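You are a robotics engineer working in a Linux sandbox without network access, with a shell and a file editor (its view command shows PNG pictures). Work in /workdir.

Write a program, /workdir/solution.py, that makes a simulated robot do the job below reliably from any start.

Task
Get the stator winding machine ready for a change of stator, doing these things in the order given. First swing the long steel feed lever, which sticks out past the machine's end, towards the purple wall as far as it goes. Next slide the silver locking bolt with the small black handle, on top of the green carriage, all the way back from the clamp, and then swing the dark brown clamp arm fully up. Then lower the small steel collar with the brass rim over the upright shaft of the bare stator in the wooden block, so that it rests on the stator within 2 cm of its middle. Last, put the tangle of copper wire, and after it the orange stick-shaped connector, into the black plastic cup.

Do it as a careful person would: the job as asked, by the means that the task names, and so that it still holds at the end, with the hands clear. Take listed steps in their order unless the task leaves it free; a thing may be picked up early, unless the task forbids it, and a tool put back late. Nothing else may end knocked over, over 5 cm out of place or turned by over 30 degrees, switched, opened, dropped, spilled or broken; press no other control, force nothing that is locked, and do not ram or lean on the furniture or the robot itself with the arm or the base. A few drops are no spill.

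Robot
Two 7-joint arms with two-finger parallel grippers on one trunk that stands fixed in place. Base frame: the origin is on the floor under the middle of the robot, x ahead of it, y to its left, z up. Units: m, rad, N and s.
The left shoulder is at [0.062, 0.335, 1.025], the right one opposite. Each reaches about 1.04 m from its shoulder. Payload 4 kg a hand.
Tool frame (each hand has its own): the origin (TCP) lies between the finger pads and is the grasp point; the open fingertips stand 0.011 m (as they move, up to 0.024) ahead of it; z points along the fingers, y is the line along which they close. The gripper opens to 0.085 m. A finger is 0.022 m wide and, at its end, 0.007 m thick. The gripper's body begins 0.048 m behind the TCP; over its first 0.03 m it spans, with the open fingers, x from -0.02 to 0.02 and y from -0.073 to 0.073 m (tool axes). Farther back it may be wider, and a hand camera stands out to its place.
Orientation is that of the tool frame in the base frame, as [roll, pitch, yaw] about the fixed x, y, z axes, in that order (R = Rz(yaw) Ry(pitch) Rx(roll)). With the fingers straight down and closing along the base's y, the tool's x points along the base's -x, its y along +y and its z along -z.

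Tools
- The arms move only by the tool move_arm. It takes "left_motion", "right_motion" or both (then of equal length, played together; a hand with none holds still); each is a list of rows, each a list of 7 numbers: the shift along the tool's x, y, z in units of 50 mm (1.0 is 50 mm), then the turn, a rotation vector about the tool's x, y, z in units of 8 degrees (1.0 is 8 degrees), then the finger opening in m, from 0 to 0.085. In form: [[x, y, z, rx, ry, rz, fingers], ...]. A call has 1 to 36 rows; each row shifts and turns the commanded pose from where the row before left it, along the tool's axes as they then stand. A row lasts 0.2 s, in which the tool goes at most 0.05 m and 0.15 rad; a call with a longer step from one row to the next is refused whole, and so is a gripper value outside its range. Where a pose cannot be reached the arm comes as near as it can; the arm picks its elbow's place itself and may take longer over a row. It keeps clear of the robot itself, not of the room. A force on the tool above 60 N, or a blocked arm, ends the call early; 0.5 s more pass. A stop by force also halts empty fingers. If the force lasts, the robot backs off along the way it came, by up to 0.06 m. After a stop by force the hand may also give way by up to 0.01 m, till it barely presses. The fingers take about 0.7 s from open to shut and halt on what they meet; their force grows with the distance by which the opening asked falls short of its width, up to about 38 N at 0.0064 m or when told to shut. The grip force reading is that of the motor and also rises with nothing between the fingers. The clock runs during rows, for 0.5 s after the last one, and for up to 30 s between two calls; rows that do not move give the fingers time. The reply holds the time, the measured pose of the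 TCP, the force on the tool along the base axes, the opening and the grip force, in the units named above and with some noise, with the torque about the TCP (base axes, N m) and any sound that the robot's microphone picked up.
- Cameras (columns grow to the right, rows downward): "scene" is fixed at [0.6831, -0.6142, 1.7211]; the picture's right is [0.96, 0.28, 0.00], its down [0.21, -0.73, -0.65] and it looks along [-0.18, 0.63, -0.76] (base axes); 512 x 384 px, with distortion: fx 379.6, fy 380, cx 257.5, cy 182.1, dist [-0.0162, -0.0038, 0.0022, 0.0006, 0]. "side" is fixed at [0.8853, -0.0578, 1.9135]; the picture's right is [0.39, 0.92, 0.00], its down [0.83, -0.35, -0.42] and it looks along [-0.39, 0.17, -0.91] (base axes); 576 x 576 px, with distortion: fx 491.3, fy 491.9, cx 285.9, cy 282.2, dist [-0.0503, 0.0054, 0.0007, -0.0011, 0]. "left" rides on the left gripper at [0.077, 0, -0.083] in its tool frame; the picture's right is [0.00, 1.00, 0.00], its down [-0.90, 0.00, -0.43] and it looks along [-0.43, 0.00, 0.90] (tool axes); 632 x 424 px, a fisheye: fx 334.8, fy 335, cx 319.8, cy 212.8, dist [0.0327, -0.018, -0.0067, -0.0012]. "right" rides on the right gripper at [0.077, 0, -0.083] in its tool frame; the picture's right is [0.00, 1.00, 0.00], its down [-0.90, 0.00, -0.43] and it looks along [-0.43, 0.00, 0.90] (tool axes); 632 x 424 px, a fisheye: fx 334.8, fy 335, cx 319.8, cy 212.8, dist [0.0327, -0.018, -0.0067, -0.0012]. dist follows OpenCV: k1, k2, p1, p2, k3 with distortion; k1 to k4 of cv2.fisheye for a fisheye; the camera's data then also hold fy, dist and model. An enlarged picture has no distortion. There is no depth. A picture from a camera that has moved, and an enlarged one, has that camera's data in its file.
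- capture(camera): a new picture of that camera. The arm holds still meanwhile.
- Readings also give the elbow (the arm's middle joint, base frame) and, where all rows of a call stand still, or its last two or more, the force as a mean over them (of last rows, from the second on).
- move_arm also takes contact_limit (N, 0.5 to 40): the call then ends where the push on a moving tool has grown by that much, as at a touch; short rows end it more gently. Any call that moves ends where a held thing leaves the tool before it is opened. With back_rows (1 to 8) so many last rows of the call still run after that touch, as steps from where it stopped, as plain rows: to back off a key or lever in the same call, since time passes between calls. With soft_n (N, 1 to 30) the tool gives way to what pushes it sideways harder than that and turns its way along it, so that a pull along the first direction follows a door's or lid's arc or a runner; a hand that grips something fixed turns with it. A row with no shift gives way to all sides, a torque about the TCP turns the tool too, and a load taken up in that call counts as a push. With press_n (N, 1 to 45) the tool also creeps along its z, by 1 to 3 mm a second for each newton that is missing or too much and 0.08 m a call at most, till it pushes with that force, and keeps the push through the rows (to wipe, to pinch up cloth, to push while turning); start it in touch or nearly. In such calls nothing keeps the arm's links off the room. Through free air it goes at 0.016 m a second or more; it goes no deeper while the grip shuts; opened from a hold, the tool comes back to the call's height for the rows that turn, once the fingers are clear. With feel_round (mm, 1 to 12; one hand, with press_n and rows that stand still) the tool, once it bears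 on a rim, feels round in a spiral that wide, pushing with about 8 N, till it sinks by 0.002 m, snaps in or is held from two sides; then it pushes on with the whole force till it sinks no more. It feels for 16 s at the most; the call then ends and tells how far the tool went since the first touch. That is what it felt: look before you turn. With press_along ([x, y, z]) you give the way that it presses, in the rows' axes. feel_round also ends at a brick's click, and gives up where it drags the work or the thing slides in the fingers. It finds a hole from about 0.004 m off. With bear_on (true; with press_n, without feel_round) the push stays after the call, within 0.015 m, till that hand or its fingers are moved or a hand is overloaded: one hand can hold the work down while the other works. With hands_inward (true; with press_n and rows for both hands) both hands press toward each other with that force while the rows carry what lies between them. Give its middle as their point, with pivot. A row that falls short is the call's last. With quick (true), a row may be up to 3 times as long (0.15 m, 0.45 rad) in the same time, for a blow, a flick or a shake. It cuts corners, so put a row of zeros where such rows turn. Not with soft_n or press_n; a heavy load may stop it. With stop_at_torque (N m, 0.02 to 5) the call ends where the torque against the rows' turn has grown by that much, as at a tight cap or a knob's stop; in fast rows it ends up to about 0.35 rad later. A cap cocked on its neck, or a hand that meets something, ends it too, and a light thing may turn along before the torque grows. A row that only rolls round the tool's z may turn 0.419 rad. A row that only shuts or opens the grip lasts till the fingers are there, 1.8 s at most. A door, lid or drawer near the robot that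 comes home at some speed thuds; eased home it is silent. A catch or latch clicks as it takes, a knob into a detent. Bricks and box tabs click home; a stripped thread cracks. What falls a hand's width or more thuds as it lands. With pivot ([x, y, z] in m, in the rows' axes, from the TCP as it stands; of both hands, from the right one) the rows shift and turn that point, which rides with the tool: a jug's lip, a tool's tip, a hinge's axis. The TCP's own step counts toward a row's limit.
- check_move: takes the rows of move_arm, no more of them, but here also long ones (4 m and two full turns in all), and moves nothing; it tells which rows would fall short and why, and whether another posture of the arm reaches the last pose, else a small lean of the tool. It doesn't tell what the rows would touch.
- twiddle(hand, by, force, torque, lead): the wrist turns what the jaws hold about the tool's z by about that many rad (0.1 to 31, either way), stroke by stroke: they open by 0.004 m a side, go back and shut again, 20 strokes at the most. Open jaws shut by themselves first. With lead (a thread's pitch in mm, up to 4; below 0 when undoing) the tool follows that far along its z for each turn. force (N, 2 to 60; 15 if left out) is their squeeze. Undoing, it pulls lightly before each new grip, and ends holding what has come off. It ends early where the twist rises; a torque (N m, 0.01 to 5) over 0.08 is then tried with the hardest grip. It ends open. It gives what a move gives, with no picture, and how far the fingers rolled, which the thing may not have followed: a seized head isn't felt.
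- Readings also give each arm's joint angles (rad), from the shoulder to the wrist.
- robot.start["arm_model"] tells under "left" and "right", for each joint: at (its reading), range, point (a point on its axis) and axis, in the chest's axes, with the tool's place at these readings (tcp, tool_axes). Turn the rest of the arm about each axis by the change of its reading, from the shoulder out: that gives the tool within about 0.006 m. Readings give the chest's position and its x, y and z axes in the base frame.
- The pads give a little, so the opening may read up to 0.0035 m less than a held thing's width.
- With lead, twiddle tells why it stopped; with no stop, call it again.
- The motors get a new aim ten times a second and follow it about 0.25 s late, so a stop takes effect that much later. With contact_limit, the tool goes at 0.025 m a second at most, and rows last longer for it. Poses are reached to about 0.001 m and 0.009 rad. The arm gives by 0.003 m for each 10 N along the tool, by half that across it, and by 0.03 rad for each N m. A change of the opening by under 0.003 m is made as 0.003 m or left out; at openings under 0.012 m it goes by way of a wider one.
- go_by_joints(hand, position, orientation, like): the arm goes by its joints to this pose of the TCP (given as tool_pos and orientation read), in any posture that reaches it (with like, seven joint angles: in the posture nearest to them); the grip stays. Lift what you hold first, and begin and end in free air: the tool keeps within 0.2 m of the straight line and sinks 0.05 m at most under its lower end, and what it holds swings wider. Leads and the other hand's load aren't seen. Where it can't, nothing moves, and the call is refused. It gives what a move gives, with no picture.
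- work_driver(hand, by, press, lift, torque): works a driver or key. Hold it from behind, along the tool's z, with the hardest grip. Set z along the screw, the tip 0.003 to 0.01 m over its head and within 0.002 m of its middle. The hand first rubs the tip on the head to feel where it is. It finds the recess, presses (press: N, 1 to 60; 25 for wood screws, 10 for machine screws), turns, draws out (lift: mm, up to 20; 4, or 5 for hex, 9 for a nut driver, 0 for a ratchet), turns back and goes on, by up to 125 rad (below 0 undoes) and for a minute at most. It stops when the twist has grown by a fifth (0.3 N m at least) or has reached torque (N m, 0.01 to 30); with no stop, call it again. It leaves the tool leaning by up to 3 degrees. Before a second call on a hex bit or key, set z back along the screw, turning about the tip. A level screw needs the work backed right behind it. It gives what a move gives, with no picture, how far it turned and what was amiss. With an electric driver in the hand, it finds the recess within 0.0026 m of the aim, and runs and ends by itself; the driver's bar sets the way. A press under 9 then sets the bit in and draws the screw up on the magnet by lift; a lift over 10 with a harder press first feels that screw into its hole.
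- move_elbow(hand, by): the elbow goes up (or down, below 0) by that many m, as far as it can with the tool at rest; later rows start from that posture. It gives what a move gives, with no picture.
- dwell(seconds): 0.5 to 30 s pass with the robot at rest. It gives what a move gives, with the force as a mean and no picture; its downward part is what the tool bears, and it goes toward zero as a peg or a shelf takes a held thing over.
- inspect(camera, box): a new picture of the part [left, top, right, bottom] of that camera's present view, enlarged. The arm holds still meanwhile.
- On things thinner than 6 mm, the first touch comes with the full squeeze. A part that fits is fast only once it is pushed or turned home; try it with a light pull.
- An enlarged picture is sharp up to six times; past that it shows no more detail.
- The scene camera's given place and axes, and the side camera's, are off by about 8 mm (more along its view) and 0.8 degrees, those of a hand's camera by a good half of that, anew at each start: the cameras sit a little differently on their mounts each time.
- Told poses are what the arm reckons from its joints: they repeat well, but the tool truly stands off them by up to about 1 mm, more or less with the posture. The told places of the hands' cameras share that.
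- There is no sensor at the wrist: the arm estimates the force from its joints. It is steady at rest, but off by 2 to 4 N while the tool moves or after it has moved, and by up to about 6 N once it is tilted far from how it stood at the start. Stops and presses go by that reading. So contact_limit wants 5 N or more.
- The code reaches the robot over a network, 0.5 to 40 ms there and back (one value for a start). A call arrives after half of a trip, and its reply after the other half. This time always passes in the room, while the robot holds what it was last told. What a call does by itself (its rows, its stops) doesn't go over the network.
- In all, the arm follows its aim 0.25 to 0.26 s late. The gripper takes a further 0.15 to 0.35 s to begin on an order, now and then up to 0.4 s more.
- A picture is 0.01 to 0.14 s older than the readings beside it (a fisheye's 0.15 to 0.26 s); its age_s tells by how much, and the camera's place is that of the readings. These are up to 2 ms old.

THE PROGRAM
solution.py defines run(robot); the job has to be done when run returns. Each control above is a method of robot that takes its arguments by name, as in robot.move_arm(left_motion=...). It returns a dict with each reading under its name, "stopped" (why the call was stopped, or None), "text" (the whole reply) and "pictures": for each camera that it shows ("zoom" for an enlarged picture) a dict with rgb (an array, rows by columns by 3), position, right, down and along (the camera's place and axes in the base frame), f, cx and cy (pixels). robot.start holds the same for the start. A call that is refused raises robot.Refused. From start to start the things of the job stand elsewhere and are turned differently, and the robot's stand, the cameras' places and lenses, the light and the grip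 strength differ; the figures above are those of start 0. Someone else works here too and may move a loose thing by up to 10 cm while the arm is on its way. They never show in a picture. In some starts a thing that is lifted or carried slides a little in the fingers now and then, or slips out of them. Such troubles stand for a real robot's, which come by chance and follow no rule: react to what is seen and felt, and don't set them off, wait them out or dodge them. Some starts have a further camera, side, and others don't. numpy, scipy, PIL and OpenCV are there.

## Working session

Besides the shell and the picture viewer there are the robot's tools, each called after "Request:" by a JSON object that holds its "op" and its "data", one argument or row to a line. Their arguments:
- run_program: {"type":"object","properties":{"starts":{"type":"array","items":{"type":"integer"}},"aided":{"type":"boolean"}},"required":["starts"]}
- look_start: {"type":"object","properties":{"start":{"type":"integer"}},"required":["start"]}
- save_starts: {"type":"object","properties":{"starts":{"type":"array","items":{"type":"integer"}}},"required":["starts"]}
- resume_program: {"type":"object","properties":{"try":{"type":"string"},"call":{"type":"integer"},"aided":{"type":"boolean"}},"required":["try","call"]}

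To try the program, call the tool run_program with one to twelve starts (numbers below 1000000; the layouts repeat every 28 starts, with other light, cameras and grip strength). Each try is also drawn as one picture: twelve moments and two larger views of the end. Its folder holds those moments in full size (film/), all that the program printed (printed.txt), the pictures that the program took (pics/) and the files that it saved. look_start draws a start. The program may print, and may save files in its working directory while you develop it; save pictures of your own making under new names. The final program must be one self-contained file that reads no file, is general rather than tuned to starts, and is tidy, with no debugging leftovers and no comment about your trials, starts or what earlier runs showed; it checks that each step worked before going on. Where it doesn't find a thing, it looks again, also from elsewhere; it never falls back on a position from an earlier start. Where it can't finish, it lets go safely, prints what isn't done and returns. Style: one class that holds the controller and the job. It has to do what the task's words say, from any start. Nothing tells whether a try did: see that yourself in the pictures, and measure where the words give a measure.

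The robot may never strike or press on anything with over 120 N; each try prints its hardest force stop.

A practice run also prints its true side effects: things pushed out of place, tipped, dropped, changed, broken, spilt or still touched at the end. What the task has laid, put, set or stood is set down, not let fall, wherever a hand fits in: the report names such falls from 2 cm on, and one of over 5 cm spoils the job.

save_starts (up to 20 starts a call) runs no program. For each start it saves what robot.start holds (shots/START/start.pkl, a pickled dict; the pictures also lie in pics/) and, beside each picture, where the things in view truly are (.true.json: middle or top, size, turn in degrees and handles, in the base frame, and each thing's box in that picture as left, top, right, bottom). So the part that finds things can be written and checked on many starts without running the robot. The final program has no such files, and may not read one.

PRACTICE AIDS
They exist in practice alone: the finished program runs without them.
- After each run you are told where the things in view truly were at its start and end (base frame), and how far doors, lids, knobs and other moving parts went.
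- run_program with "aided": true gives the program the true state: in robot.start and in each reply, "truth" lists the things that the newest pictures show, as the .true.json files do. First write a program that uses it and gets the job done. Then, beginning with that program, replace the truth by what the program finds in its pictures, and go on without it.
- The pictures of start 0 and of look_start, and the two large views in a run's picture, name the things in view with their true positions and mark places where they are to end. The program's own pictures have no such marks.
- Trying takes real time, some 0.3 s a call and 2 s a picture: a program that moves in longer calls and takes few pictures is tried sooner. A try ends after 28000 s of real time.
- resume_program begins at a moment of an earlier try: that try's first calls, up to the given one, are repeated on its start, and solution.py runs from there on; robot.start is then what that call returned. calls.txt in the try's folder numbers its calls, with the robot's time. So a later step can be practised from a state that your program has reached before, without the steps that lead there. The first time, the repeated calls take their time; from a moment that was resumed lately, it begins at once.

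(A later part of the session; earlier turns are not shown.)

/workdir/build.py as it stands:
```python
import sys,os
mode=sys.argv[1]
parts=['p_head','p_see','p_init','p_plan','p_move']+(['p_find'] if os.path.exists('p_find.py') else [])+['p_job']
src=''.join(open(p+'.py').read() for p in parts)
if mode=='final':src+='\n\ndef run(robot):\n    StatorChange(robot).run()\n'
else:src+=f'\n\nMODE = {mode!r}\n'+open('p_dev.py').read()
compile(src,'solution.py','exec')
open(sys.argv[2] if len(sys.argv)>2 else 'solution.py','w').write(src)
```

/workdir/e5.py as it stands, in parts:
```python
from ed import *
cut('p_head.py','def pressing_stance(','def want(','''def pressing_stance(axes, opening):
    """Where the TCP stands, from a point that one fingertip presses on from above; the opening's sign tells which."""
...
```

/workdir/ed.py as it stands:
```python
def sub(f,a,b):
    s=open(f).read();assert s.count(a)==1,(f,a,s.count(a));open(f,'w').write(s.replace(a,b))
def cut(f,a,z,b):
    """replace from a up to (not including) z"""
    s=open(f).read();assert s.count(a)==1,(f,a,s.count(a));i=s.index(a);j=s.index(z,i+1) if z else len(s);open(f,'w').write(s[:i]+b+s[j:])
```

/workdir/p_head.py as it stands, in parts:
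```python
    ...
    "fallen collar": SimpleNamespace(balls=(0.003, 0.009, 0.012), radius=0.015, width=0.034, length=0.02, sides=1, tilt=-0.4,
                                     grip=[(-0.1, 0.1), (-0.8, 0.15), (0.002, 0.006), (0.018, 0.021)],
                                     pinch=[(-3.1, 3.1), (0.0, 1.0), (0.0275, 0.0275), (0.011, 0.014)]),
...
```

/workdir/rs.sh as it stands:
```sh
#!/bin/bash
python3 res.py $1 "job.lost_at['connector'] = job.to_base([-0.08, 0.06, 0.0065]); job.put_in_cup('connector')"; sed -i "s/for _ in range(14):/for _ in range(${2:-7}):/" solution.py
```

```bash
cd /workdir && python3 - <<'E'
from ed import *
sub('p_head.py','(0.018, 0.021)]','(0.02, 0.023)]')
E
python3 build.py dev; cat summ.py lg.sh
```

```text
import sys,glob,re
for d in sorted(sum((glob.glob(f'runs/{a}*') for a in sys.argv[1:]),[]),key=lambda d:(d[:8],int(d.split('start')[1]))):
    try:L=open(d+'/log.txt').read().split('\n')
    except Exception:continue
    o=[]
    for l in L:
        w=l.split()
        if not w:continue
        if w[0]=='*':
            f=w[1];q=re.search(r' q(-?\d\.\d\d)>',l)
            if f=='fit_machine':o.append('M'+w[2][1:4])
            elif f=='read_part':o.append(w[2][0].upper()+w[4][1:4])
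            elif f=='find':o.append(w[2][:3]+(q[1][:3] if q and w[3]=='True' else '-NO'))
            elif f=='fit_thing':o.append("~"+q[1][:3])
            elif f=='confirm' and w[3]=='False':o.append('GONE')
            elif f=='straddle' and w[3]=='False':o.append('NOGRIP')
            elif f=='plan_take':o.append('|'+w[2][:3]+w[3][1]);taps=0
            elif f=='drag':o.append('DRAG')
            elif f=='take':o.append('ok' if w[3]=='True' else 'no')
            elif f=='holding' and w[2]=='False':o.append('LOST')
            elif f=='fit_rings':o.append('r'+w[-1][1:4]);taps=0
            elif f=='thread_collar':o.append(f'taps{taps}'+('' if w[2]=='True' else 'FAIL'))
            elif f in('seat_collar','collar_is_on') and w[2]=='False':o.append('NOT'+f)
            elif f=='put_back':o.append('BACK')
        elif w[0][0]=='[':
            if 'force on the tool change' in l:taps=locals().get('taps',0)+1
            elif 'stopped' in l or 'ended' in l:o.append('!'+w[0]+('blocked' if 'blocked' in l else 'left' if 'left the' in l else l[l.index('stopped'):][:70]))
            if 'thud' in l:o.append('THUD'+w[0])
            if 'reach' in l:o.append('REACH'+w[0])
        elif w[0]!='cpu':o.append('<<'+l[:100]+'>>')
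    print(d[5:],' '.join(o))
#!/bin/bash
# condensed log: drop plain travel and snaps
for r in "$@"; do echo "== $r"; awk '/plan_take/{on=1} /\* take/{print;on=0;next} (on||/^\*/)&&!/snap|fit_thing/{print}' runs/$r*/log.txt | sed 's/q\[[^]]*\]//; s/(left hand)://; s/(right hand)://' | cut -c1-170; done
```

Request:
{"op": "run_program", "data": {
  "starts": [80,81,82,83,84,85,86,87,88,89,90,91],
  "aided": true
}}

```text
start 80: the program ran to its end; ended at 353 s after 183 calls; force stops 0; side effects: none; picture: runs/045_start80/film.png
truly, at the start (base frame, m): feed lever middle [0.6, -0.107, 0.932], turned to 56.0 degrees (shut 0.0, open 56.0); clamp locking bolt middle [0.876, 0.23, 1.04], slid to 0.055 (shut 0.0, open 0.055); shaft clamp middle [0.914, 0.278, 1.025], turned to -0.0 degrees (shut 0.0, open 115.0); shaft spacer collar middle [0.684, 0.089, 0.865], turned 36.0 degrees; bare stator middle [0.536, 0.027, 0.981], turned -45.0 degrees; copper wire wad middle [0.711, 0.233, 0.855], turned 47.0 degrees; canopy black top [0.624, 0.151, 0.854], turned -45.0 degrees; orange lead connector middle [0.609, -0.097, 0.856], turned -45.0 degrees; wooden stator stand middle [0.536, 0.027, 0.9], turned 45.0 degrees
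truly, at the end (base frame, m): feed lever middle [0.673, -0.193, 0.932], turned to -0.0 degrees (shut 0.0, open 56.0); clamp locking bolt middle [0.788, 0.142, 1.04], slid to 0.0 (shut 0.0, open 0.055); shaft clamp middle [0.828, 0.193, 1.045], turned to 115.0 degrees (shut 0.0, open 115.0); shaft spacer collar middle [0.536, 0.027, 0.993], turned 56.0 degrees; bare stator middle [0.536, 0.027, 0.981], turned -45.0 degrees; copper wire wad middle [0.621, 0.151, 0.859], turned -27.0 degrees; canopy black top [0.624, 0.151, 0.854], turned -45.0 degrees; orange lead connector middle [0.625, 0.15, 0.871], turned -139.0 degrees
truly, parts that move: feed lever turns from 0 (shut) to 56 (open) degrees: 56 at the start, -0 to 56 on the way, -0 at the end; clamp locking bolt slides from 0 (shut) to 55 (open) mm: 55 at the start, -0 to 55 on the way, 0 at the end; shaft clamp turns from 0 (shut) to 115 (open) degrees: -0 at the start, -0 to 115 on the way, 115 at the end; stator slide slides from 0 (shut) to 70 (open) mm: 70 at the start, -0 to 70 on the way, -0 at the end; winding flyer turns from 0 (shut) to 360 (open) degrees: 0 at the start, 0 to 0 on the way, 0 at the end

start 81: the program ran to its end; ended at 401 s after 202 calls; force stops 0; side effects: none; picture: runs/045_start81/film.png
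truly, at the start (base frame, m): feed lever middle [0.565, -0.142, 0.932], turned to 56.0 degrees (shut 0.0, open 56.0); clamp locking bolt middle [0.841, 0.195, 1.04], slid to 0.055 (shut 0.0, open 0.055); shaft clamp middle [0.879, 0.243, 1.025], turned to -0.0 degrees (shut 0.0, open 115.0); shaft spacer collar middle [0.659, 0.112, 0.865], turned -45.0 degrees; bare stator middle [0.507, 0.016, 0.981], turned -45.0 degrees; copper wire wad middle [0.655, 0.196, 0.855], turned -18.0 degrees; canopy black top [0.595, 0.14, 0.854], turned -45.0 degrees; orange lead connector middle [0.573, -0.132, 0.856], turned -45.0 degrees; wooden stator stand middle [0.507, 0.016, 0.9], turned 45.0 degrees; fan canopy middle [0.595, 0.14, 0.87], turned -45.0 degrees
truly, at the end (base frame, m): feed lever middle [0.638, -0.229, 0.932], turned to -0.0 degrees (shut 0.0, open 56.0); clamp locking bolt middle [0.753, 0.106, 1.04], slid to 0.0 (shut 0.0, open 0.055); shaft clamp middle [0.793, 0.157, 1.045], turned to 115.0 degrees (shut 0.0, open 115.0); shaft spacer collar middle [0.507, 0.016, 0.993], turned -28.0 degrees; bare stator middle [0.507, 0.016, 0.981], turned -45.0 degrees; copper wire wad middle [0.595, 0.14, 0.859], turned 71.0 degrees; canopy black top [0.595, 0.14, 0.854], turned -45.0 degrees; orange lead connector middle [0.598, 0.133, 0.871], turned -72.0 degrees
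truly, parts that move: feed lever turns from 0 (shut) to 56 (open) degrees: 56 at the start, -0 to 56 on the way, -0 at the end; clamp locking bolt slides from 0 (shut) to 55 (open) mm: 55 at the start, -0 to 55 on the way, 0 at the end; shaft clamp turns from 0 (shut) to 115 (open) degrees: -0 at the start, -0 to 115 on the way, 115 at the end; stator slide slides from 0 (shut) to 70 (open) mm: 70 at the start, -0 to 70 on the way, -0 at the end; winding flyer turns from 0 (shut) to 360 (open) degrees: 0 at the start, 0 to 0 on the way, 0 at the end

start 82: the program ran to its end; ended at 372 s after 179 calls; force stops 0; side effects: none; picture: runs/045_start82/film.png
truly, at the start (base frame, m): feed lever middle [0.529, -0.107, 0.932], turned to 56.0 degrees (shut 0.0, open 56.0); clamp locking bolt middle [0.806, 0.23, 1.04], slid to 0.055 (shut 0.0, open 0.055); shaft clamp middle [0.843, 0.278, 1.025], turned to -0.0 degrees (shut 0.0, open 115.0); shaft spacer collar middle [0.631, 0.107, 0.865], turned -122.0 degrees; bare stator middle [0.468, 0.03, 0.981], turned -45.0 degrees; copper wire wad middle [0.585, 0.235, 0.855], turned 155.0 degrees; canopy black top [0.556, 0.153, 0.854], turned -45.0 degrees; orange lead connector middle [0.538, -0.097, 0.856], turned -45.0 degrees; wooden stator stand middle [0.468, 0.03, 0.9], turned 45.0 degrees; fan canopy middle [0.556, 0.153, 0.87], turned -45.0 degrees
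truly, at the end (base frame, m): feed lever middle [0.603, -0.193, 0.932], turned to -0.0 degrees (shut 0.0, open 56.0); clamp locking bolt middle [0.717, 0.142, 1.04], slid to 0.0 (shut 0.0, open 0.055); shaft clamp middle [0.758, 0.193, 1.045], turned to 115.0 degrees (shut 0.0, open 115.0); shaft spacer collar middle [0.468, 0.03, 0.993], turned -14.0 degrees; bare stator middle [0.468, 0.03, 0.981], turned -45.0 degrees; copper wire wad middle [0.556, 0.154, 0.859], turned 161.0 degrees; canopy black top [0.556, 0.153, 0.854], turned -45.0 degrees; orange lead connector middle [0.558, 0.152, 0.871], turned -121.0 degrees
truly, parts that move: feed lever turns from 0 (shut) to 56 (open) degrees: 56 at the start, -0 to 56 on the way, -0 at the end; clamp locking bolt slides from 0 (shut) to 55 (open) mm: 55 at the start, -0 to 55 on the way, 0 at the end; shaft clamp turns from 0 (shut) to 115 (open) degrees: -0 at the start, -0 to 115 on the way, 115 at the end; stator slide slides from 0 (shut) to 70 (open) mm: 70 at the start, -0 to 70 on the way, -0 at the end; winding flyer turns from 0 (shut) to 360 (open) degrees: 0 at the start, 0 to 0 on the way, 0 at the end

start 83: the program ran to its end; ended at 363 s after 177 calls; force stops 0; side effects: none; picture: runs/045_start83/film.png
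truly, at the start (base frame, m): feed lever middle [0.6, -0.107, 0.932], turned to 56.0 degrees (shut 0.0, open 56.0); clamp locking bolt middle [0.876, 0.23, 1.04], slid to 0.055 (shut 0.0, open 0.055); shaft clamp middle [0.914, 0.278, 1.025], turned to -0.0 degrees (shut 0.0, open 115.0); shaft spacer collar middle [0.725, 0.159, 0.865], turned -45.0 degrees; bare stator middle [0.573, 0.064, 0.981], turned -45.0 degrees; copper wire wad middle [0.701, 0.275, 0.855], turned 69.0 degrees; canopy black top [0.661, 0.187, 0.854], turned -45.0 degrees; orange lead connector middle [0.609, -0.097, 0.856], turned -45.0 degrees; wooden stator stand middle [0.573, 0.064, 0.9], turned 45.0 degrees; fan canopy middle [0.661, 0.187, 0.87], turned -45.0 degrees
truly, at the end (base frame, m): feed lever middle [0.673, -0.193, 0.932], turned to -0.0 degrees (shut 0.0, open 56.0); clamp locking bolt middle [0.788, 0.142, 1.04], slid to 0.0 (shut 0.0, open 0.055); shaft clamp middle [0.828, 0.193, 1.045], turned to 115.0 degrees (shut 0.0, open 115.0); shaft spacer collar middle [0.573, 0.064, 0.993], turned -50.0 degrees; bare stator middle [0.573, 0.064, 0.981], turned -45.0 degrees; copper wire wad middle [0.663, 0.186, 0.859], turned 158.0 degrees; canopy black top [0.661, 0.187, 0.854], turned -45.0 degrees; orange lead connector middle [0.66, 0.186, 0.871], turned -136.0 degrees
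truly, parts that move: feed lever turns from 0 (shut) to 56 (open) degrees: 56 at the start, -0 to 56 on the way, -0 at the end; clamp locking bolt slides from 0 (shut) to 55 (open) mm: 55 at the start, -0 to 55 on the way, 0 at the end; shaft clamp turns from 0 (shut) to 115 (open) degrees: -0 at the start, -0 to 115 on the way, 115 at the end; stator slide slides from 0 (shut) to 70 (open) mm: 70 at the start, -0 to 70 on the way, -0 at the end; winding flyer turns from 0 (shut) to 360 (open) degrees: 0 at the start, 0 to 0 on the way, 0 at the end

start 84: the program ran to its end; ended at 358 s after 172 calls; force stops 0; side effects: none; picture: runs/045_start84/film.png
truly, at the start (base frame, m): feed lever middle [0.565, -0.142, 0.932], turned to 56.0 degrees (shut 0.0, open 56.0); clamp locking bolt middle [0.841, 0.195, 1.04], slid to 0.055 (shut 0.0, open 0.055); shaft clamp middle [0.879, 0.243, 1.025], turned to -0.0 degrees (shut 0.0, open 115.0); shaft spacer collar middle [0.658, 0.092, 0.865], turned -45.0 degrees; bare stator middle [0.506, -0.003, 0.981], turned -45.0 degrees; copper wire wad middle [0.646, 0.177, 0.855], turned -175.0 degrees; canopy black top [0.594, 0.12, 0.854], turned -45.0 degrees; orange lead connector middle [0.573, -0.132, 0.856], turned -45.0 degrees; wooden stator stand middle [0.506, -0.003, 0.9], turned 45.0 degrees; fan canopy middle [0.594, 0.12, 0.87], turned -45.0 degrees
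truly, at the end (base frame, m): feed lever middle [0.638, -0.228, 0.932], turned to -0.0 degrees (shut 0.0, open 56.0); clamp locking bolt middle [0.752, 0.107, 1.04], slid to 0.0 (shut 0.0, open 0.055); shaft clamp middle [0.793, 0.158, 1.045], turned to 115.0 degrees (shut 0.0, open 115.0); shaft spacer collar middle [0.506, -0.003, 0.993], turned -61.0 degrees; bare stator middle [0.506, -0.003, 0.981], turned -45.0 degrees; copper wire wad middle [0.597, 0.121, 0.859], turned 141.0 degrees; canopy black top [0.594, 0.121, 0.854], turned -45.0 degrees; orange lead connector middle [0.591, 0.129, 0.871], turned -46.0 degrees
truly, parts that move: feed lever turns from 0 (shut) to 56 (open) degrees: 56 at the start, -0 to 56 on the way, -0 at the end; clamp locking bolt slides from 0 (shut) to 55 (open) mm: 55 at the start, -0 to 55 on the way, 0 at the end; shaft clamp turns from 0 (shut) to 115 (open) degrees: -0 at the start, -0 to 115 on the way, 115 at the end; stator slide slides from 0 (shut) to 70 (open) mm: 70 at the start, -0 to 70 on the way, -0 at the end; winding flyer turns from 0 (shut) to 360 (open) degrees: 0 at the start, 0 to 0 on the way, 0 at the end

start 85: the program ran to its end; ended at 361 s after 181 calls; force stops 0; side effects: none; picture: runs/045_start85/film.png
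truly, at the start (base frame, m): feed lever middle [0.6, -0.107, 0.932], turned to 56.0 degrees (shut 0.0, open 56.0); clamp locking bolt middle [0.876, 0.23, 1.04], slid to 0.055 (shut 0.0, open 0.055); shaft clamp middle [0.914, 0.279, 1.025], turned to -0.0 degrees (shut 0.0, open 115.0); shaft spacer collar middle [0.72, 0.121, 0.865], turned -45.0 degrees; bare stator middle [0.569, 0.026, 0.981], turned -45.0 degrees; copper wire wad middle [0.711, 0.262, 0.855], turned -62.0 degrees; canopy black top [0.624, 0.171, 0.854], turned -49.0 degrees; orange lead connector middle [0.609, -0.096, 0.856], turned -45.0 degrees; wooden stator stand middle [0.569, 0.026, 0.9], turned 45.0 degrees; fan canopy middle [0.624, 0.171, 0.87], turned -49.0 degrees
truly, at the end (base frame, m): feed lever middle [0.673, -0.193, 0.932], turned to -0.0 degrees (shut 0.0, open 56.0); clamp locking bolt middle [0.788, 0.142, 1.04], slid to 0.0 (shut 0.0, open 0.055); shaft clamp middle [0.828, 0.193, 1.045], turned to 115.0 degrees (shut 0.0, open 115.0); shaft spacer collar middle [0.569, 0.026, 0.993], turned -41.0 degrees; bare stator middle [0.569, 0.026, 0.981], turned -45.0 degrees; copper wire wad middle [0.625, 0.172, 0.859], turned -58.0 degrees; canopy black top [0.624, 0.171, 0.854], turned -49.0 degrees; orange lead connector middle [0.625, 0.17, 0.871], turned -48.0 degrees
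truly, parts that move: feed lever turns from 0 (shut) to 56 (open) degrees: 56 at the start, -0 to 56 on the way, -0 at the end; clamp locking bolt slides from 0 (shut) to 55 (open) mm: 55 at the start, -0 to 55 on the way, 0 at the end; shaft clamp turns from 0 (shut) to 115 (open) degrees: -0 at the start, -0 to 115 on the way, 115 at the end; stator slide slides from 0 (shut) to 70 (open) mm: 70 at the start, -0 to 70 on the way, -0 at the end; winding flyer turns from 0 (shut) to 360 (open) degrees: 0 at the start, 0 to 0 on the way, 0 at the end

start 86: the program ran to its end; ended at 414 s after 210 calls; force stops 0; side effects: none; picture: runs/045_start86/film.png
truly, at the start (base frame, m): feed lever middle [0.6, -0.178, 0.932], turned to 56.0 degrees (shut 0.0, open 56.0); clamp locking bolt middle [0.876, 0.159, 1.04], slid to 0.055 (shut 0.0, open 0.055); shaft clamp middle [0.914, 0.208, 1.025], turned to -0.0 degrees (shut 0.0, open 115.0); shaft spacer collar middle [0.733, 0.096, 0.865], turned -45.0 degrees; bare stator middle [0.581, 0.001, 0.981], turned -45.0 degrees; copper wire wad middle [0.722, 0.213, 0.855], turned -45.0 degrees; canopy black top [0.669, 0.124, 0.854], turned -45.0 degrees; orange lead connector middle [0.609, -0.167, 0.856], turned -45.0 degrees; wooden stator stand middle [0.581, 0.001, 0.9], turned 45.0 degrees; fan canopy middle [0.669, 0.124, 0.87], turned -45.0 degrees
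truly, at the end (base frame, m): feed lever middle [0.673, -0.264, 0.932], turned to -0.0 degrees (shut 0.0, open 56.0); clamp locking bolt middle [0.788, 0.071, 1.04], slid to 0.0 (shut 0.0, open 0.055); shaft clamp middle [0.828, 0.122, 1.045], turned to 115.0 degrees (shut 0.0, open 115.0); shaft spacer collar middle [0.58, 0.001, 0.993], turned -54.0 degrees; bare stator middle [0.581, 0.001, 0.981], turned -45.0 degrees; copper wire wad middle [0.673, 0.13, 0.859], turned -20.0 degrees; canopy black top [0.669, 0.124, 0.854], turned -45.0 degrees; orange lead connector middle [0.664, 0.129, 0.871], turned -50.0 degrees
truly, parts that move: feed lever turns from 0 (shut) to 56 (open) degrees: 56 at the start, -0 to 56 on the way, -0 at the end; clamp locking bolt slides from 0 (shut) to 55 (open) mm: 55 at the start, -0 to 55 on the way, 0 at the end; shaft clamp turns from 0 (shut) to 115 (open) degrees: -0 at the start, -0 to 115 on the way, 115 at the end; stator slide slides from 0 (shut) to 70 (open) mm: 70 at the start, -0 to 70 on the way, -0 at the end; winding flyer turns from 0 (shut) to 360 (open) degrees: 0 at the start, 0 to 0 on the way, 0 at the end; green inch button slides from 0 (shut) to 4 (open) mm: -0 at the start, -0 to -0 on the way, -0 at the end

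start 87: the program ran to its end; ended at 383 s after 202 calls; force stops 0; side effects: none; picture: runs/045_start87/film.png
truly, at the start (base frame, m): feed lever middle [0.529, -0.178, 0.932], turned to 56.0 degrees (shut 0.0, open 56.0); clamp locking bolt middle [0.806, 0.159, 1.04], slid to 0.055 (shut 0.0, open 0.055); shaft clamp middle [0.843, 0.208, 1.025], turned to -0.0 degrees (shut 0.0, open 115.0); shaft spacer collar middle [0.641, 0.04, 0.865], turned -61.0 degrees; bare stator middle [0.497, -0.012, 0.981], turned -45.0 degrees; copper wire wad middle [0.639, 0.2, 0.855], turned -45.0 degrees; canopy black top [0.585, 0.112, 0.854], turned -45.0 degrees; orange lead connector middle [0.538, -0.167, 0.856], turned -45.0 degrees; wooden stator stand middle [0.497, -0.012, 0.9], turned 45.0 degrees; fan canopy middle [0.585, 0.112, 0.87], turned -45.0 degrees
truly, at the end (base frame, m): feed lever middle [0.603, -0.264, 0.932], turned to -0.0 degrees (shut 0.0, open 56.0); clamp locking bolt middle [0.717, 0.071, 1.04], slid to 0.0 (shut 0.0, open 0.055); shaft clamp middle [0.758, 0.122, 1.045], turned to 115.0 degrees (shut 0.0, open 115.0); shaft spacer collar middle [0.497, -0.012, 0.993], turned -71.0 degrees; bare stator middle [0.497, -0.012, 0.981], turned -45.0 degrees; copper wire wad middle [0.583, 0.111, 0.859], turned -13.0 degrees; canopy black top [0.585, 0.112, 0.854], turned -45.0 degrees; orange lead connector middle [0.587, 0.115, 0.871], turned -63.0 degrees
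truly, parts that move: feed lever turns from 0 (shut) to 56 (open) degrees: 56 at the start, -0 to 56 on the way, -0 at the end; clamp locking bolt slides from 0 (shut) to 55 (open) mm: 55 at the start, -0 to 55 on the way, 0 at the end; shaft clamp turns from 0 (shut) to 115 (open) degrees: -0 at the start, -0 to 115 on the way, 115 at the end; stator slide slides from 0 (shut) to 70 (open) mm: 70 at the start, -0 to 70 on the way, -0 at the end; winding flyer turns from 0 (shut) to 360 (open) degrees: 0 at the start, 0 to 0 on the way, 0 at the end

start 88: the program ran to its end; ended at 369 s after 178 calls; force stops 0; side effects: none; picture: runs/045_start88/film.png
truly, at the start (base frame, m): feed lever middle [0.6, -0.178, 0.932], turned to 56.0 degrees (shut 0.0, open 56.0); clamp locking bolt middle [0.876, 0.16, 1.04], slid to 0.055 (shut 0.0, open 0.055); shaft clamp middle [0.914, 0.208, 1.025], turned to -0.0 degrees (shut 0.0, open 115.0); shaft spacer collar middle [0.716, 0.08, 0.865], turned -45.0 degrees; bare stator middle [0.564, -0.015, 0.981], turned -45.0 degrees; copper wire wad middle [0.694, 0.175, 0.855], turned -17.0 degrees; canopy black top [0.653, 0.108, 0.854], turned -45.0 degrees; orange lead connector middle [0.609, -0.167, 0.856], turned -45.0 degrees; wooden stator stand middle [0.564, -0.015, 0.9], turned 45.0 degrees
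truly, at the end (base frame, m): feed lever middle [0.673, -0.264, 0.932], turned to -0.0 degrees (shut 0.0, open 56.0); clamp locking bolt middle [0.788, 0.071, 1.04], slid to 0.0 (shut 0.0, open 0.055); shaft clamp middle [0.828, 0.122, 1.045], turned to 115.0 degrees (shut 0.0, open 115.0); shaft spacer collar middle [0.564, -0.015, 0.993], turned -57.0 degrees; bare stator middle [0.564, -0.015, 0.981], turned -45.0 degrees; copper wire wad middle [0.654, 0.106, 0.859], turned -102.0 degrees; canopy black top [0.653, 0.108, 0.854], turned -45.0 degrees; orange lead connector middle [0.655, 0.106, 0.871], turned -64.0 degrees
truly, parts that move: feed lever turns from 0 (shut) to 56 (open) degrees: 56 at the start, -0 to 56 on the way, -0 at the end; clamp locking bolt slides from 0 (shut) to 55 (open) mm: 55 at the start, -0 to 55 on the way, 0 at the end; shaft clamp turns from 0 (shut) to 115 (open) degrees: -0 at the start, -0 to 115 on the way, 115 at the end; stator slide slides from 0 (shut) to 70 (open) mm: 70 at the start, -0 to 70 on the way, -0 at the end; winding flyer turns from 0 (shut) to 360 (open) degrees: 0 at the start, 0 to 0 on the way, 0 at the end

start 89: the program ran to its end; ended at 551 s after 296 calls; force stops 0; side effects: none; picture: runs/045_start89/film.png
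truly, at the start (base frame, m): feed lever middle [0.635, -0.142, 0.932], turned to 56.0 degrees (shut 0.0, open 56.0); clamp locking bolt middle [0.912, 0.195, 1.04], slid to 0.055 (shut 0.0, open 0.055); shaft clamp middle [0.949, 0.243, 1.025], turned to -0.0 degrees (shut 0.0, open 115.0); shaft spacer collar middle [0.763, 0.127, 0.865], turned -45.0 degrees; bare stator middle [0.611, 0.031, 0.981], turned -45.0 degrees; copper wire wad middle [0.752, 0.244, 0.855], turned -45.0 degrees; canopy black top [0.699, 0.155, 0.854], turned -45.0 degrees; orange lead connector middle [0.644, -0.132, 0.856], turned -45.0 degrees; wooden stator stand middle [0.611, 0.031, 0.9], turned 45.0 degrees
truly, at the end (base frame, m): feed lever middle [0.709, -0.228, 0.932], turned to -0.0 degrees (shut 0.0, open 56.0); clamp locking bolt middle [0.823, 0.107, 1.04], slid to 0.0 (shut 0.0, open 0.055); shaft clamp middle [0.864, 0.158, 1.045], turned to 115.0 degrees (shut 0.0, open 115.0); shaft spacer collar middle [0.611, 0.032, 0.993], turned -51.0 degrees; bare stator middle [0.611, 0.031, 0.981], turned -45.0 degrees; copper wire wad middle [0.691, 0.149, 0.859], turned 1.0 degrees; canopy black top [0.698, 0.155, 0.854], turned -46.0 degrees; orange lead connector middle [0.701, 0.147, 0.871], turned 132.0 degrees
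truly, parts that move: feed lever turns from 0 (shut) to 56 (open) degrees: 56 at the start, -0 to 56 on the way, -0 at the end; clamp locking bolt slides from 0 (shut) to 55 (open) mm: 55 at the start, -0 to 55 on the way, 0 at the end; shaft clamp turns from 0 (shut) to 115 (open) degrees: -0 at the start, -0 to 115 on the way, 115 at the end; stator slide slides from 0 (shut) to 70 (open) mm: 70 at the start, -0 to 70 on the way, -0 at the end; winding flyer turns from 0 (shut) to 360 (open) degrees: 0 at the start, 0 to 0 on the way, 0 at the end; green inch button slides from 0 (shut) to 4 (open) mm: -0 at the start, -0 to -0 on the way, -0 at the end

start 90: the program ran to its end; ended at 393 s after 201 calls; force stops 0; side effects: none; picture: runs/045_start90/film.png
truly, at the start (base frame, m): feed lever middle [0.565, -0.142, 0.932], turned to 56.0 degrees (shut 0.0, open 56.0); clamp locking bolt middle [0.841, 0.195, 1.04], slid to 0.055 (shut 0.0, open 0.055); shaft clamp middle [0.879, 0.243, 1.025], turned to -0.0 degrees (shut 0.0, open 115.0); shaft spacer collar middle [0.694, 0.129, 0.865], turned -45.0 degrees; bare stator middle [0.542, 0.033, 0.981], turned -45.0 degrees; copper wire wad middle [0.678, 0.238, 0.855], turned 50.0 degrees; canopy black top [0.631, 0.157, 0.854], turned -45.0 degrees; orange lead connector middle [0.573, -0.132, 0.856], turned -45.0 degrees; wooden stator stand middle [0.542, 0.033, 0.9], turned 45.0 degrees
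truly, at the end (base frame, m): feed lever middle [0.638, -0.229, 0.932], turned to -0.0 degrees (shut 0.0, open 56.0); clamp locking bolt middle [0.753, 0.106, 1.04], slid to 0.0 (shut 0.0, open 0.055); shaft clamp middle [0.793, 0.157, 1.045], turned to 115.0 degrees (shut 0.0, open 115.0); shaft spacer collar middle [0.543, 0.033, 0.993], turned -32.0 degrees; bare stator middle [0.542, 0.033, 0.981], turned -45.0 degrees; copper wire wad middle [0.617, 0.165, 0.859], turned 39.0 degrees; canopy black top [0.631, 0.157, 0.854], turned -45.0 degrees; orange lead connector middle [0.634, 0.153, 0.864], turned 105.0 degrees
truly, parts that move: feed lever turns from 0 (shut) to 56 (open) degrees: 56 at the start, -0 to 56 on the way, -0 at the end; clamp locking bolt slides from 0 (shut) to 55 (open) mm: 55 at the start, -0 to 55 on the way, 0 at the end; shaft clamp turns from 0 (shut) to 115 (open) degrees: -0 at the start, -0 to 115 on the way, 115 at the end; stator slide slides from 0 (shut) to 70 (open) mm: 70 at the start, -0 to 70 on the way, -0 at the end; winding flyer turns from 0 (shut) to 360 (open) degrees: 0 at the start, 0 to 0 on the way, 0 at the end

start 91: the program ran to its end; ended at 339 s after 166 calls; force stops 0; side effects: none; picture: runs/045_start91/film.png
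truly, at the start (base frame, m): feed lever middle [0.565, -0.142, 0.932], turned to 56.0 degrees (shut 0.0, open 56.0); clamp locking bolt middle [0.841, 0.195, 1.04], slid to 0.055 (shut 0.0, open 0.055); shaft clamp middle [0.879, 0.243, 1.025], turned to -0.0 degrees (shut 0.0, open 115.0); shaft spacer collar middle [0.69, 0.124, 0.865], turned -45.0 degrees; bare stator middle [0.538, 0.029, 0.981], turned -45.0 degrees; copper wire wad middle [0.66, 0.242, 0.855], turned -105.0 degrees; canopy black top [0.626, 0.153, 0.854], turned -45.0 degrees; orange lead connector middle [0.573, -0.132, 0.856], turned -45.0 degrees; wooden stator stand middle [0.538, 0.029, 0.9], turned 45.0 degrees; fan canopy middle [0.626, 0.153, 0.87], turned -45.0 degrees
truly, at the end (base frame, m): feed lever middle [0.638, -0.229, 0.932], turned to 0.0 degrees (shut 0.0, open 56.0); clamp locking bolt middle [0.753, 0.106, 1.04], slid to 0.0 (shut 0.0, open 0.055); shaft clamp middle [0.793, 0.157, 1.045], turned to 115.0 degrees (shut 0.0, open 115.0); shaft spacer collar middle [0.538, 0.029, 0.993], turned -55.0 degrees; bare stator middle [0.538, 0.029, 0.981], turned -45.0 degrees; copper wire wad middle [0.627, 0.154, 0.859], turned -22.0 degrees; canopy black top [0.626, 0.153, 0.854], turned -45.0 degrees; orange lead connector middle [0.628, 0.154, 0.871], turned -66.0 degrees
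truly, parts that move: feed lever turns from 0 (shut) to 56 (open) degrees: 56 at the start, -0 to 56 on the way, 0 at the end; clamp locking bolt slides from 0 (shut) to 55 (open) mm: 55 at the start, -0 to 55 on the way, 0 at the end; shaft clamp turns from 0 (shut) to 115 (open) degrees: -0 at the start, -0 to 115 on the way, 115 at the end; stator slide slides from 0 (shut) to 70 (open) mm: 70 at the start, -0 to 70 on the way, 0 at the end; winding flyer turns from 0 (shut) to 360 (open) degrees: 0 at the start, 0 to 0 on the way, 0 at the end
```

```bash
cd /workdir; python3 summ.py 045; grep -c . runs/045*/printed.txt; grep cpu runs/045*/log.txt; mkdir -p good && cp p_*.py good/
```

```text
045_start80 M.46 L.61 L.61 M.47 sta1.5 cup1.9 L.57 B.46 M.36 B.56 C.31 L.58 M.47 sta1.6 cup2.2 col1.8 con1.9 wir1.6 |coll ~2.3 ~2.2 ok r.68 r.51 r.52 taps5 r.38 |wirl ~1.4 ~1.2 ok ~1.9 wir1.2 |conl ~1.6 ~1.3 ok ~2.0 con1.2
045_start81 M.40 L.57 L.57 M.41 sta1.6 cup2.1 L.56 B.44 M.38 B.54 C.30 L.50 M.45 sta1.6 cup2.0 col1.6 con1.9 wir1.6 |coll ~2.1 ~0.0 GONE no col1.9 col2.0 |coll ~2.4 ~2.3 ok r.65 r.42 r.45 taps0 r.30 |wirl ~1.4 ~1.2 ok ~2.0 wir1.3 |conr ~1.8 ~1.6 ok ~2.0 con1.1
045_start82 M.53 L.62 L.62 M.53 sta1.5 cup2.1 L.60 B.48 M.38 B.56 C.30 L.63 M.54 sta1.6 cup2.2 col1.9 con1.9 wir1.5 |colr ~2.1 ~2.2 ok r.66 r.43 r.43 taps2 r.39 |wirl ~1.1 ~0.9 ok ~2.0 wir1.2 |conl ~1.7 ~1.6 ok ~2.2 con1.4
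045_start83 M.46 L.59 L.59 M.46 sta1.5 cup1.9 L.66 B.44 M.36 B.48 C.32 L.59 M.50 sta1.5 cup2.1 col1.7 con1.9 wir1.4 |coll ~2.2 ~2.1 ok r.65 r.45 r.43 taps2 r.23 |wirl ~1.2 ~1.0 ok ~2.0 wir1.3 |conl ~1.8 ~1.7 ok ~2.1 con1.2
045_start84 M.47 L.66 L.66 M.47 sta1.6 cup2.2 L.55 B.48 M.38 B.55 C.29 L.65 M.49 sta1.6 cup2.2 col1.7 con1.8 wir1.6 |coll ~2.1 ~2.0 ok r.68 r.46 r.50 taps0 r.30 |wirl ~1.2 ~1.2 ok ~1.6 wir1.3 |conr ~1.7 ~1.6 ok ~2.2 con1.2
045_start85 M.52 L.60 L.60 M.52 sta1.5 cup2.1 L.56 B.45 M.38 B.57 C.31 L.60 M.53 sta1.5 cup2.1 col1.9 con1.9 wir1.6 |coll ~2.2 ~2.3 ok r.65 r.45 r.51 taps3 r.29 |wirl ~1.4 ~1.1 ok ~2.1 wir0.9 |conr ~1.6 ~1.5 ok ~1.9 con1.1
045_start86 M.41 L.56 L.56 M.41 sta1.4 cup1.5 L.65 B.44 M.36 B.53 C.27 L.67 M.54 sta1.6 cup2.1 col1.7 con1.9 wir1.5 |coll ~2.3 ~2.1 ok r.66 r.49 r.49 taps1 r.27 |wirl ~1.2 no wir1.3 wir1.3 |wirl ~1.2 ~1.1 ok ~1.9 wir1.1 |conr ~1.8 ~1.6 ok ~1.9 con1.1
045_start87 M.55 L.62 L.62 M.55 sta1.6 cup2.1 L.59 B.47 M.36 B.59 C.28 L.62 M.55 sta1.6 cup2.1 col1.9 con1.8 wir1.6 |coll ~2.2 ~2.3 ok r.67 r.46 r.46 taps10 r.29 |wirl ~1.1 ~1.1 ok ~2.0 wir1.2 |conr ~1.7 ~1.6 ok ~1.9 con1.3
045_start88 M.54 L.67 L.67 M.54 sta1.6 cup2.1 L.57 B.51 M.43 B.56 C.25 L.67 M.55 sta1.6 cup2.2 col1.7 con1.9 wir1.7 |coll ~2.3 ~2.1 ok r.67 r.41 r.47 taps2 r.28 |wirl ~1.3 ~1.0 ok ~1.9 wir1.3 |conr ~1.7 ~1.7 ok ~2.0 con1.0
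045_start89 M.52 L.66 L.66 M.52 sta1.5 cup2.1 L.64 B.50 M.38 B.58 C.32 L.62 M.53 sta1.6 cup2.2 col1.9 con1.8 wir1.5 |coll ~2.3 ~2.2 ![97]left LOST no col1.4 col1.8 |coll ~1.9 ~1.9 ok r.65 r.48 r.48 taps18 r.25 |wirl ~1.2 no wir1.3 wir1.3 |wirl ~1.1 ~1.0 ok ~2.0 wir1.2 |conr ~1.8 ~1.8 ok ~2.0 con1.0
045_start90 M.52 L.65 L.65 M.52 sta1.5 cup2.1 L.65 B.46 M.39 B.49 C.29 L.67 M.54 sta1.6 cup2.2 col1.8 con1.9 wir1.6 |coll ~2.2 ~0.0 GONE no col1.7 col1.8 |coll ok r.67 r.50 r.53 taps2 r.38 |wirl ~1.2 ~1.1 ok ~2.0 wir1.3 |conr ~1.8 ~1.7 ok ~2.1 ~1.0 ~0.2 ~0.1 ~0.1 ~0.1 ~0.0 ~0.0 ~0.0 ~1.3 ~1.3 ~0.2 ~0.1 ~0.1 ~0.0 ~0.0 ~0.0 ~1.3 ~1.3 ~0.2 ~0.2 ~0.1 ~0.1 ~0.0 ~0.0 ~1.4 ~0.2 ~0.1 ~0.0 ~0.0 ~0.0 ~0.0 ~0.0 con1.4
045_start91 M.53 L.69 L.69 M.53 sta1.6 cup2.1 L.51 B.45 M.38 B.54 C.28 L.69 M.54 sta1.6 cup2.1 col1.7 con1.8 wir1.4 |coll ~2.2 ~2.1 ok r.68 r.41 r.40 taps0 r.36 |wirl ~1.3 ~0.9 ok ~1.9 wir1.2 |conr ~1.7 ~1.7 ok ~1.8 ~1.1 ~0.1 ~0.0 ~0.2 ~0.0 ~0.0 ~0.2 ~0.0 ~1.1 ~0.1 ~0.0 ~0.0 ~0.0 ~0.2 ~0.1 ~0.1 ~1.2 ~0.0 ~0.0 ~0.0 ~0.0 ~0.2 ~0.0 ~0.0 ~1.2 ~0.1 ~0.0 ~0.0 ~0.0 ~0.2 ~0.1 ~0.1 con1.2
runs/045_start80/printed.txt:0
runs/045_start81/printed.txt:0
runs/045_start82/printed.txt:0
runs/045_start83/printed.txt:0
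runs/045_start84/printed.txt:0
runs/045_start85/printed.txt:0
runs/045_start86/printed.txt:0
runs/045_start87/printed.txt:0
runs/045_start88/printed.txt:0
runs/045_start89/printed.txt:0
runs/045_start90/printed.txt:0
runs/045_start91/printed.txt:0
runs/045_start80/log.txt:cpu 35.44806112
runs/045_start81/log.txt:cpu 40.069400803
runs/045_start82/log.txt:cpu 35.822468684
runs/045_start83/log.txt:cpu 37.002805985
runs/045_start84/log.txt:cpu 37.525934856
runs/045_start85/log.txt:cpu 35.033598903
runs/045_start86/log.txt:cpu 48.03520791
runs/045_start87/log.txt:cpu 35.899589981000005
runs/045_start88/log.txt:cpu 36.331515878
runs/045_start89/log.txt:cpu 59.625705546999995
runs/045_start90/log.txt:cpu 44.621230289
runs/045_start91/log.txt:cpu 35.336656872
```

```bash
cd /workdir && ./rs.sh 027_start17 6
```

```text
(no output)
```

Request:
{"op": "resume_program", "data": {
  "try": "027_start17",
  "call": 166,
  "aided": true
}}

```text
start 17: the program ran to its end; ended at 1158 s after 325 calls; force stops 0; side effects: none; picture: runs/046_start17/film.png
truly, at the start (base frame, m): feed lever middle [0.565, -0.213, 0.932], turned to 56.0 degrees (shut 0.0, open 56.0); clamp locking bolt middle [0.841, 0.124, 1.04], slid to 0.055 (shut 0.0, open 0.055); shaft clamp middle [0.879, 0.173, 1.025], turned to -0.0 degrees (shut 0.0, open 115.0); shaft spacer collar middle [0.684, 0.048, 0.865], turned -45.0 degrees; bare stator middle [0.532, -0.048, 0.981], turned -45.0 degrees; copper wire wad middle [0.673, 0.164, 0.855], turned -45.0 degrees; canopy black top [0.62, 0.076, 0.854], turned -45.0 degrees; orange lead connector middle [0.573, -0.202, 0.856], turned -45.0 degrees; wooden stator stand middle [0.532, -0.048, 0.9], turned 45.0 degrees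; fan canopy middle [0.62, 0.076, 0.87], turned -45.0 degrees
truly, at the end (base frame, m): feed lever middle [0.638, -0.299, 0.932], turned to 0.0 degrees (shut 0.0, open 56.0); clamp locking bolt middle [0.753, 0.036, 1.04], slid to 0.0 (shut 0.0, open 0.055); shaft clamp middle [0.793, 0.087, 1.045], turned to 115.0 degrees (shut 0.0, open 115.0); shaft spacer collar middle [0.531, -0.047, 0.993], turned -64.0 degrees; bare stator middle [0.531, -0.047, 0.981], turned -46.0 degrees; copper wire wad middle [0.617, 0.077, 0.859], turned -54.0 degrees; canopy black top [0.62, 0.076, 0.854], turned -45.0 degrees; orange lead connector middle [0.565, -0.17, 0.856], turned -62.0 degrees
truly, parts that move: feed lever turns from 0 (shut) to 56 (open) degrees: 56 at the start, -0 to 56 on the way, 0 at the end; clamp locking bolt slides from 0 (shut) to 55 (open) mm: 55 at the start, -0 to 55 on the way, 0 at the end; shaft clamp turns from 0 (shut) to 115 (open) degrees: -0 at the start, -0 to 115 on the way, 115 at the end; stator slide slides from 0 (shut) to 70 (open) mm: 70 at the start, -0 to 70 on the way, 0 at the end; winding flyer turns from 0 (shut) to 360 (open) degrees: 0 at the start, 0 to 0 on the way, 0 at the end
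origin [ 0.6825 -0.187   0.85  ]
Traceback (most recent call last):
  File "solution.py", line 1717, in run
    job.lost_at['connector'] = job.to_base([-0.08, 0.06, 0.0065]); job.put_in_cup('connector')
                                                                   ~~~~~~~~~~~~~~^^^^^^^^^^^^^
  File "solution.py", line 1589, in put_in_cup
    raise RuntimeError(f"the {name} doesn't get into the cup")
RuntimeError: the connector doesn't get into the cup
```

```bash
cd /workdir; cut -c1-190 runs/046_start17/log.txt | grep '^\*\|stopped\|thud\|cpu' | grep -v 'fit_thing\|watch' | head -70
```

```text
* find connector False  TRUE [0.647, -0.142, 0.856] yaw-45.0 tilt90 
* find connector False  TRUE [0.647, -0.142, 0.856] yaw-45.0 tilt90 
* find connector False  TRUE [0.647, -0.142, 0.856] yaw-45.0 tilt90 
* find connector False  TRUE [0.647, -0.142, 0.856] yaw-45.0 tilt90 
* find connector True <c[ 0.6495 -0.1388  0.8565] h228 q1.04> TRUE [0.647, -0.142, 0.856] yaw-45.0 tilt90 err[2.5 3.2 0.5] 
* find connector True <c[ 0.6495 -0.1388  0.8565] h228 q1.04> TRUE [0.647, -0.142, 0.856] yaw-45.0 tilt90 err[2.5 3.2 0.5] 
* plan_take connector None   
* take connector False   
* find connector False  TRUE [0.647, -0.142, 0.856] yaw-45.0 tilt90 
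* find connector False  TRUE [0.647, -0.142, 0.856] yaw-45.0 tilt90 
* find connector True <c[ 0.6507 -0.137   0.8565] h225 q1.04> TRUE [0.647, -0.142, 0.856] yaw-45.0 tilt90 err[3.7 5.  0.5] 
* find connector True <c[ 0.6499 -0.1381  0.8565] h44 q1.07> TRUE [0.647, -0.142, 0.856] yaw-45.0 tilt90 err[2.9 3.9 0.5] 
* plan_take connector <right [0.647, -0.118, 0.877, 0.044, -0.062, 0.66] o0.026 gap-0.2 c41.8 push [-0.0215 -0.0208  0.    ]>   
  [83] t537 r n5 [0.6725, -0.0934, 0.8994] F[-1.6, 0.6, -0.6] o0.0269 g0.7 q[0.2, 1.0, -0.6, 0.8, 0.6, 1.4, 0.0] stopped in row 2 (right hand): the force on the tool changed by as much as   
* take connector False   
* find connector False  TRUE [0.647, -0.142, 0.856] yaw-45.0 tilt90 
* find connector False  TRUE [0.647, -0.142, 0.856] yaw-45.0 tilt90 
* find connector False  TRUE [0.647, -0.142, 0.856] yaw-45.0 tilt90 
* find connector False  TRUE [0.647, -0.142, 0.856] yaw-45.0 tilt90 
* find connector True <c[ 0.6497 -0.1384  0.8565] h227 q1.07> TRUE [0.647, -0.142, 0.856] yaw-45.0 tilt90 err[2.7 3.6 0.5] 
* find connector True <c[ 0.6497 -0.1384  0.8565] h227 q1.07> TRUE [0.647, -0.142, 0.856] yaw-45.0 tilt90 err[2.7 3.6 0.5] 
* plan_take connector <left [0.654, -0.119, 0.879, 0.18, -0.013, 0.769] o0.027 gap0.0 c47.4 push [-0.0216 -0.023   0.    ]>   
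* take connector False   
* find connector False  TRUE [0.64, -0.147, 0.856] yaw-46.0 tilt90 
* find connector False  TRUE [0.64, -0.147, 0.856] yaw-46.0 tilt90 
* find connector True <c[ 0.642  -0.1431  0.8565] h44 q1.03> TRUE [0.64, -0.147, 0.856] yaw-46.0 tilt90 err[2.  3.9 0.5] 
* find connector True <c[ 0.6422 -0.1435  0.8565] h44 q1.20> TRUE [0.64, -0.147, 0.856] yaw-46.0 tilt90 err[2.2 3.5 0.5] 
* plan_take connector None   
* take connector False   
* find connector False  TRUE [0.64, -0.147, 0.856] yaw-46.0 tilt90 
* find connector False  TRUE [0.64, -0.147, 0.856] yaw-46.0 tilt90 
* find connector True <c[ 0.6411 -0.1452  0.8565] h226 q1.14> TRUE [0.64, -0.147, 0.856] yaw-46.0 tilt90 err[1.1 1.8 0.5] 
* find connector True <c[ 0.642  -0.1436  0.8565] h45 q1.28> TRUE [0.64, -0.147, 0.856] yaw-46.0 tilt90 err[2.  3.4 0.5] 
* plan_take connector <right [0.647, -0.119, 0.877, 0.045, -0.058, 0.693] o0.024 gap0.2 c43.5 push [-0.0143 -0.0143  0.    ]>   
* take connector False   
* find connector False  TRUE [0.624, -0.159, 0.856] yaw-49.0 tilt90 
* find connector False  TRUE [0.624, -0.159, 0.856] yaw-49.0 tilt90 
* find connector False  TRUE [0.624, -0.159, 0.856] yaw-49.0 tilt90 
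* find connector False  TRUE [0.624, -0.159, 0.856] yaw-49.0 tilt90 
* find connector False  TRUE [0.624, -0.159, 0.856] yaw-49.0 tilt90 
* find connector False  TRUE [0.624, -0.159, 0.856] yaw-49.0 tilt90 
* find connector False  TRUE [0.624, -0.159, 0.856] yaw-49.0 tilt90 
* find connector False  TRUE [0.624, -0.159, 0.856] yaw-49.0 tilt90 
* find connector False  TRUE [0.624, -0.159, 0.856] yaw-49.0 tilt90 
* find connector False  TRUE [0.624, -0.159, 0.856] yaw-49.0 tilt90 
* find connector False  TRUE [0.624, -0.159, 0.856] yaw-49.0 tilt90 
* find connector False  TRUE [0.624, -0.159, 0.856] yaw-49.0 tilt90 
* find connector True <c[ 0.628  -0.1554  0.8565] h41 q1.31> TRUE [0.624, -0.159, 0.856] yaw-49.0 tilt90 err[4.  3.6 0.5] 
* find connector True <c[ 0.6281 -0.1556  0.8565] h41 q1.33> TRUE [0.624, -0.159, 0.856] yaw-49.0 tilt90 err[4.1 3.4 0.5] 
* plan_take connector <left [0.602, -0.176, 0.87, 1.103, 0.593, 0.494] o0.026 gap1.0 c27.9 lift [0. 0. 0.]>   
* grasp connector None   
  [322] t1149 l n9 [0.5246, -0.1827, 0.8954] F[-0.2, 0.2, 0.7] o0.0 g20.3 q[1.3, 1.3, 0.2, 0.8, 1.0, 1.5, -2.1] stopped in row 9 (left hand): the held thing left the tool; the commanded p  
* holding  False   
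* take connector False   
cpu 330.502440084
```

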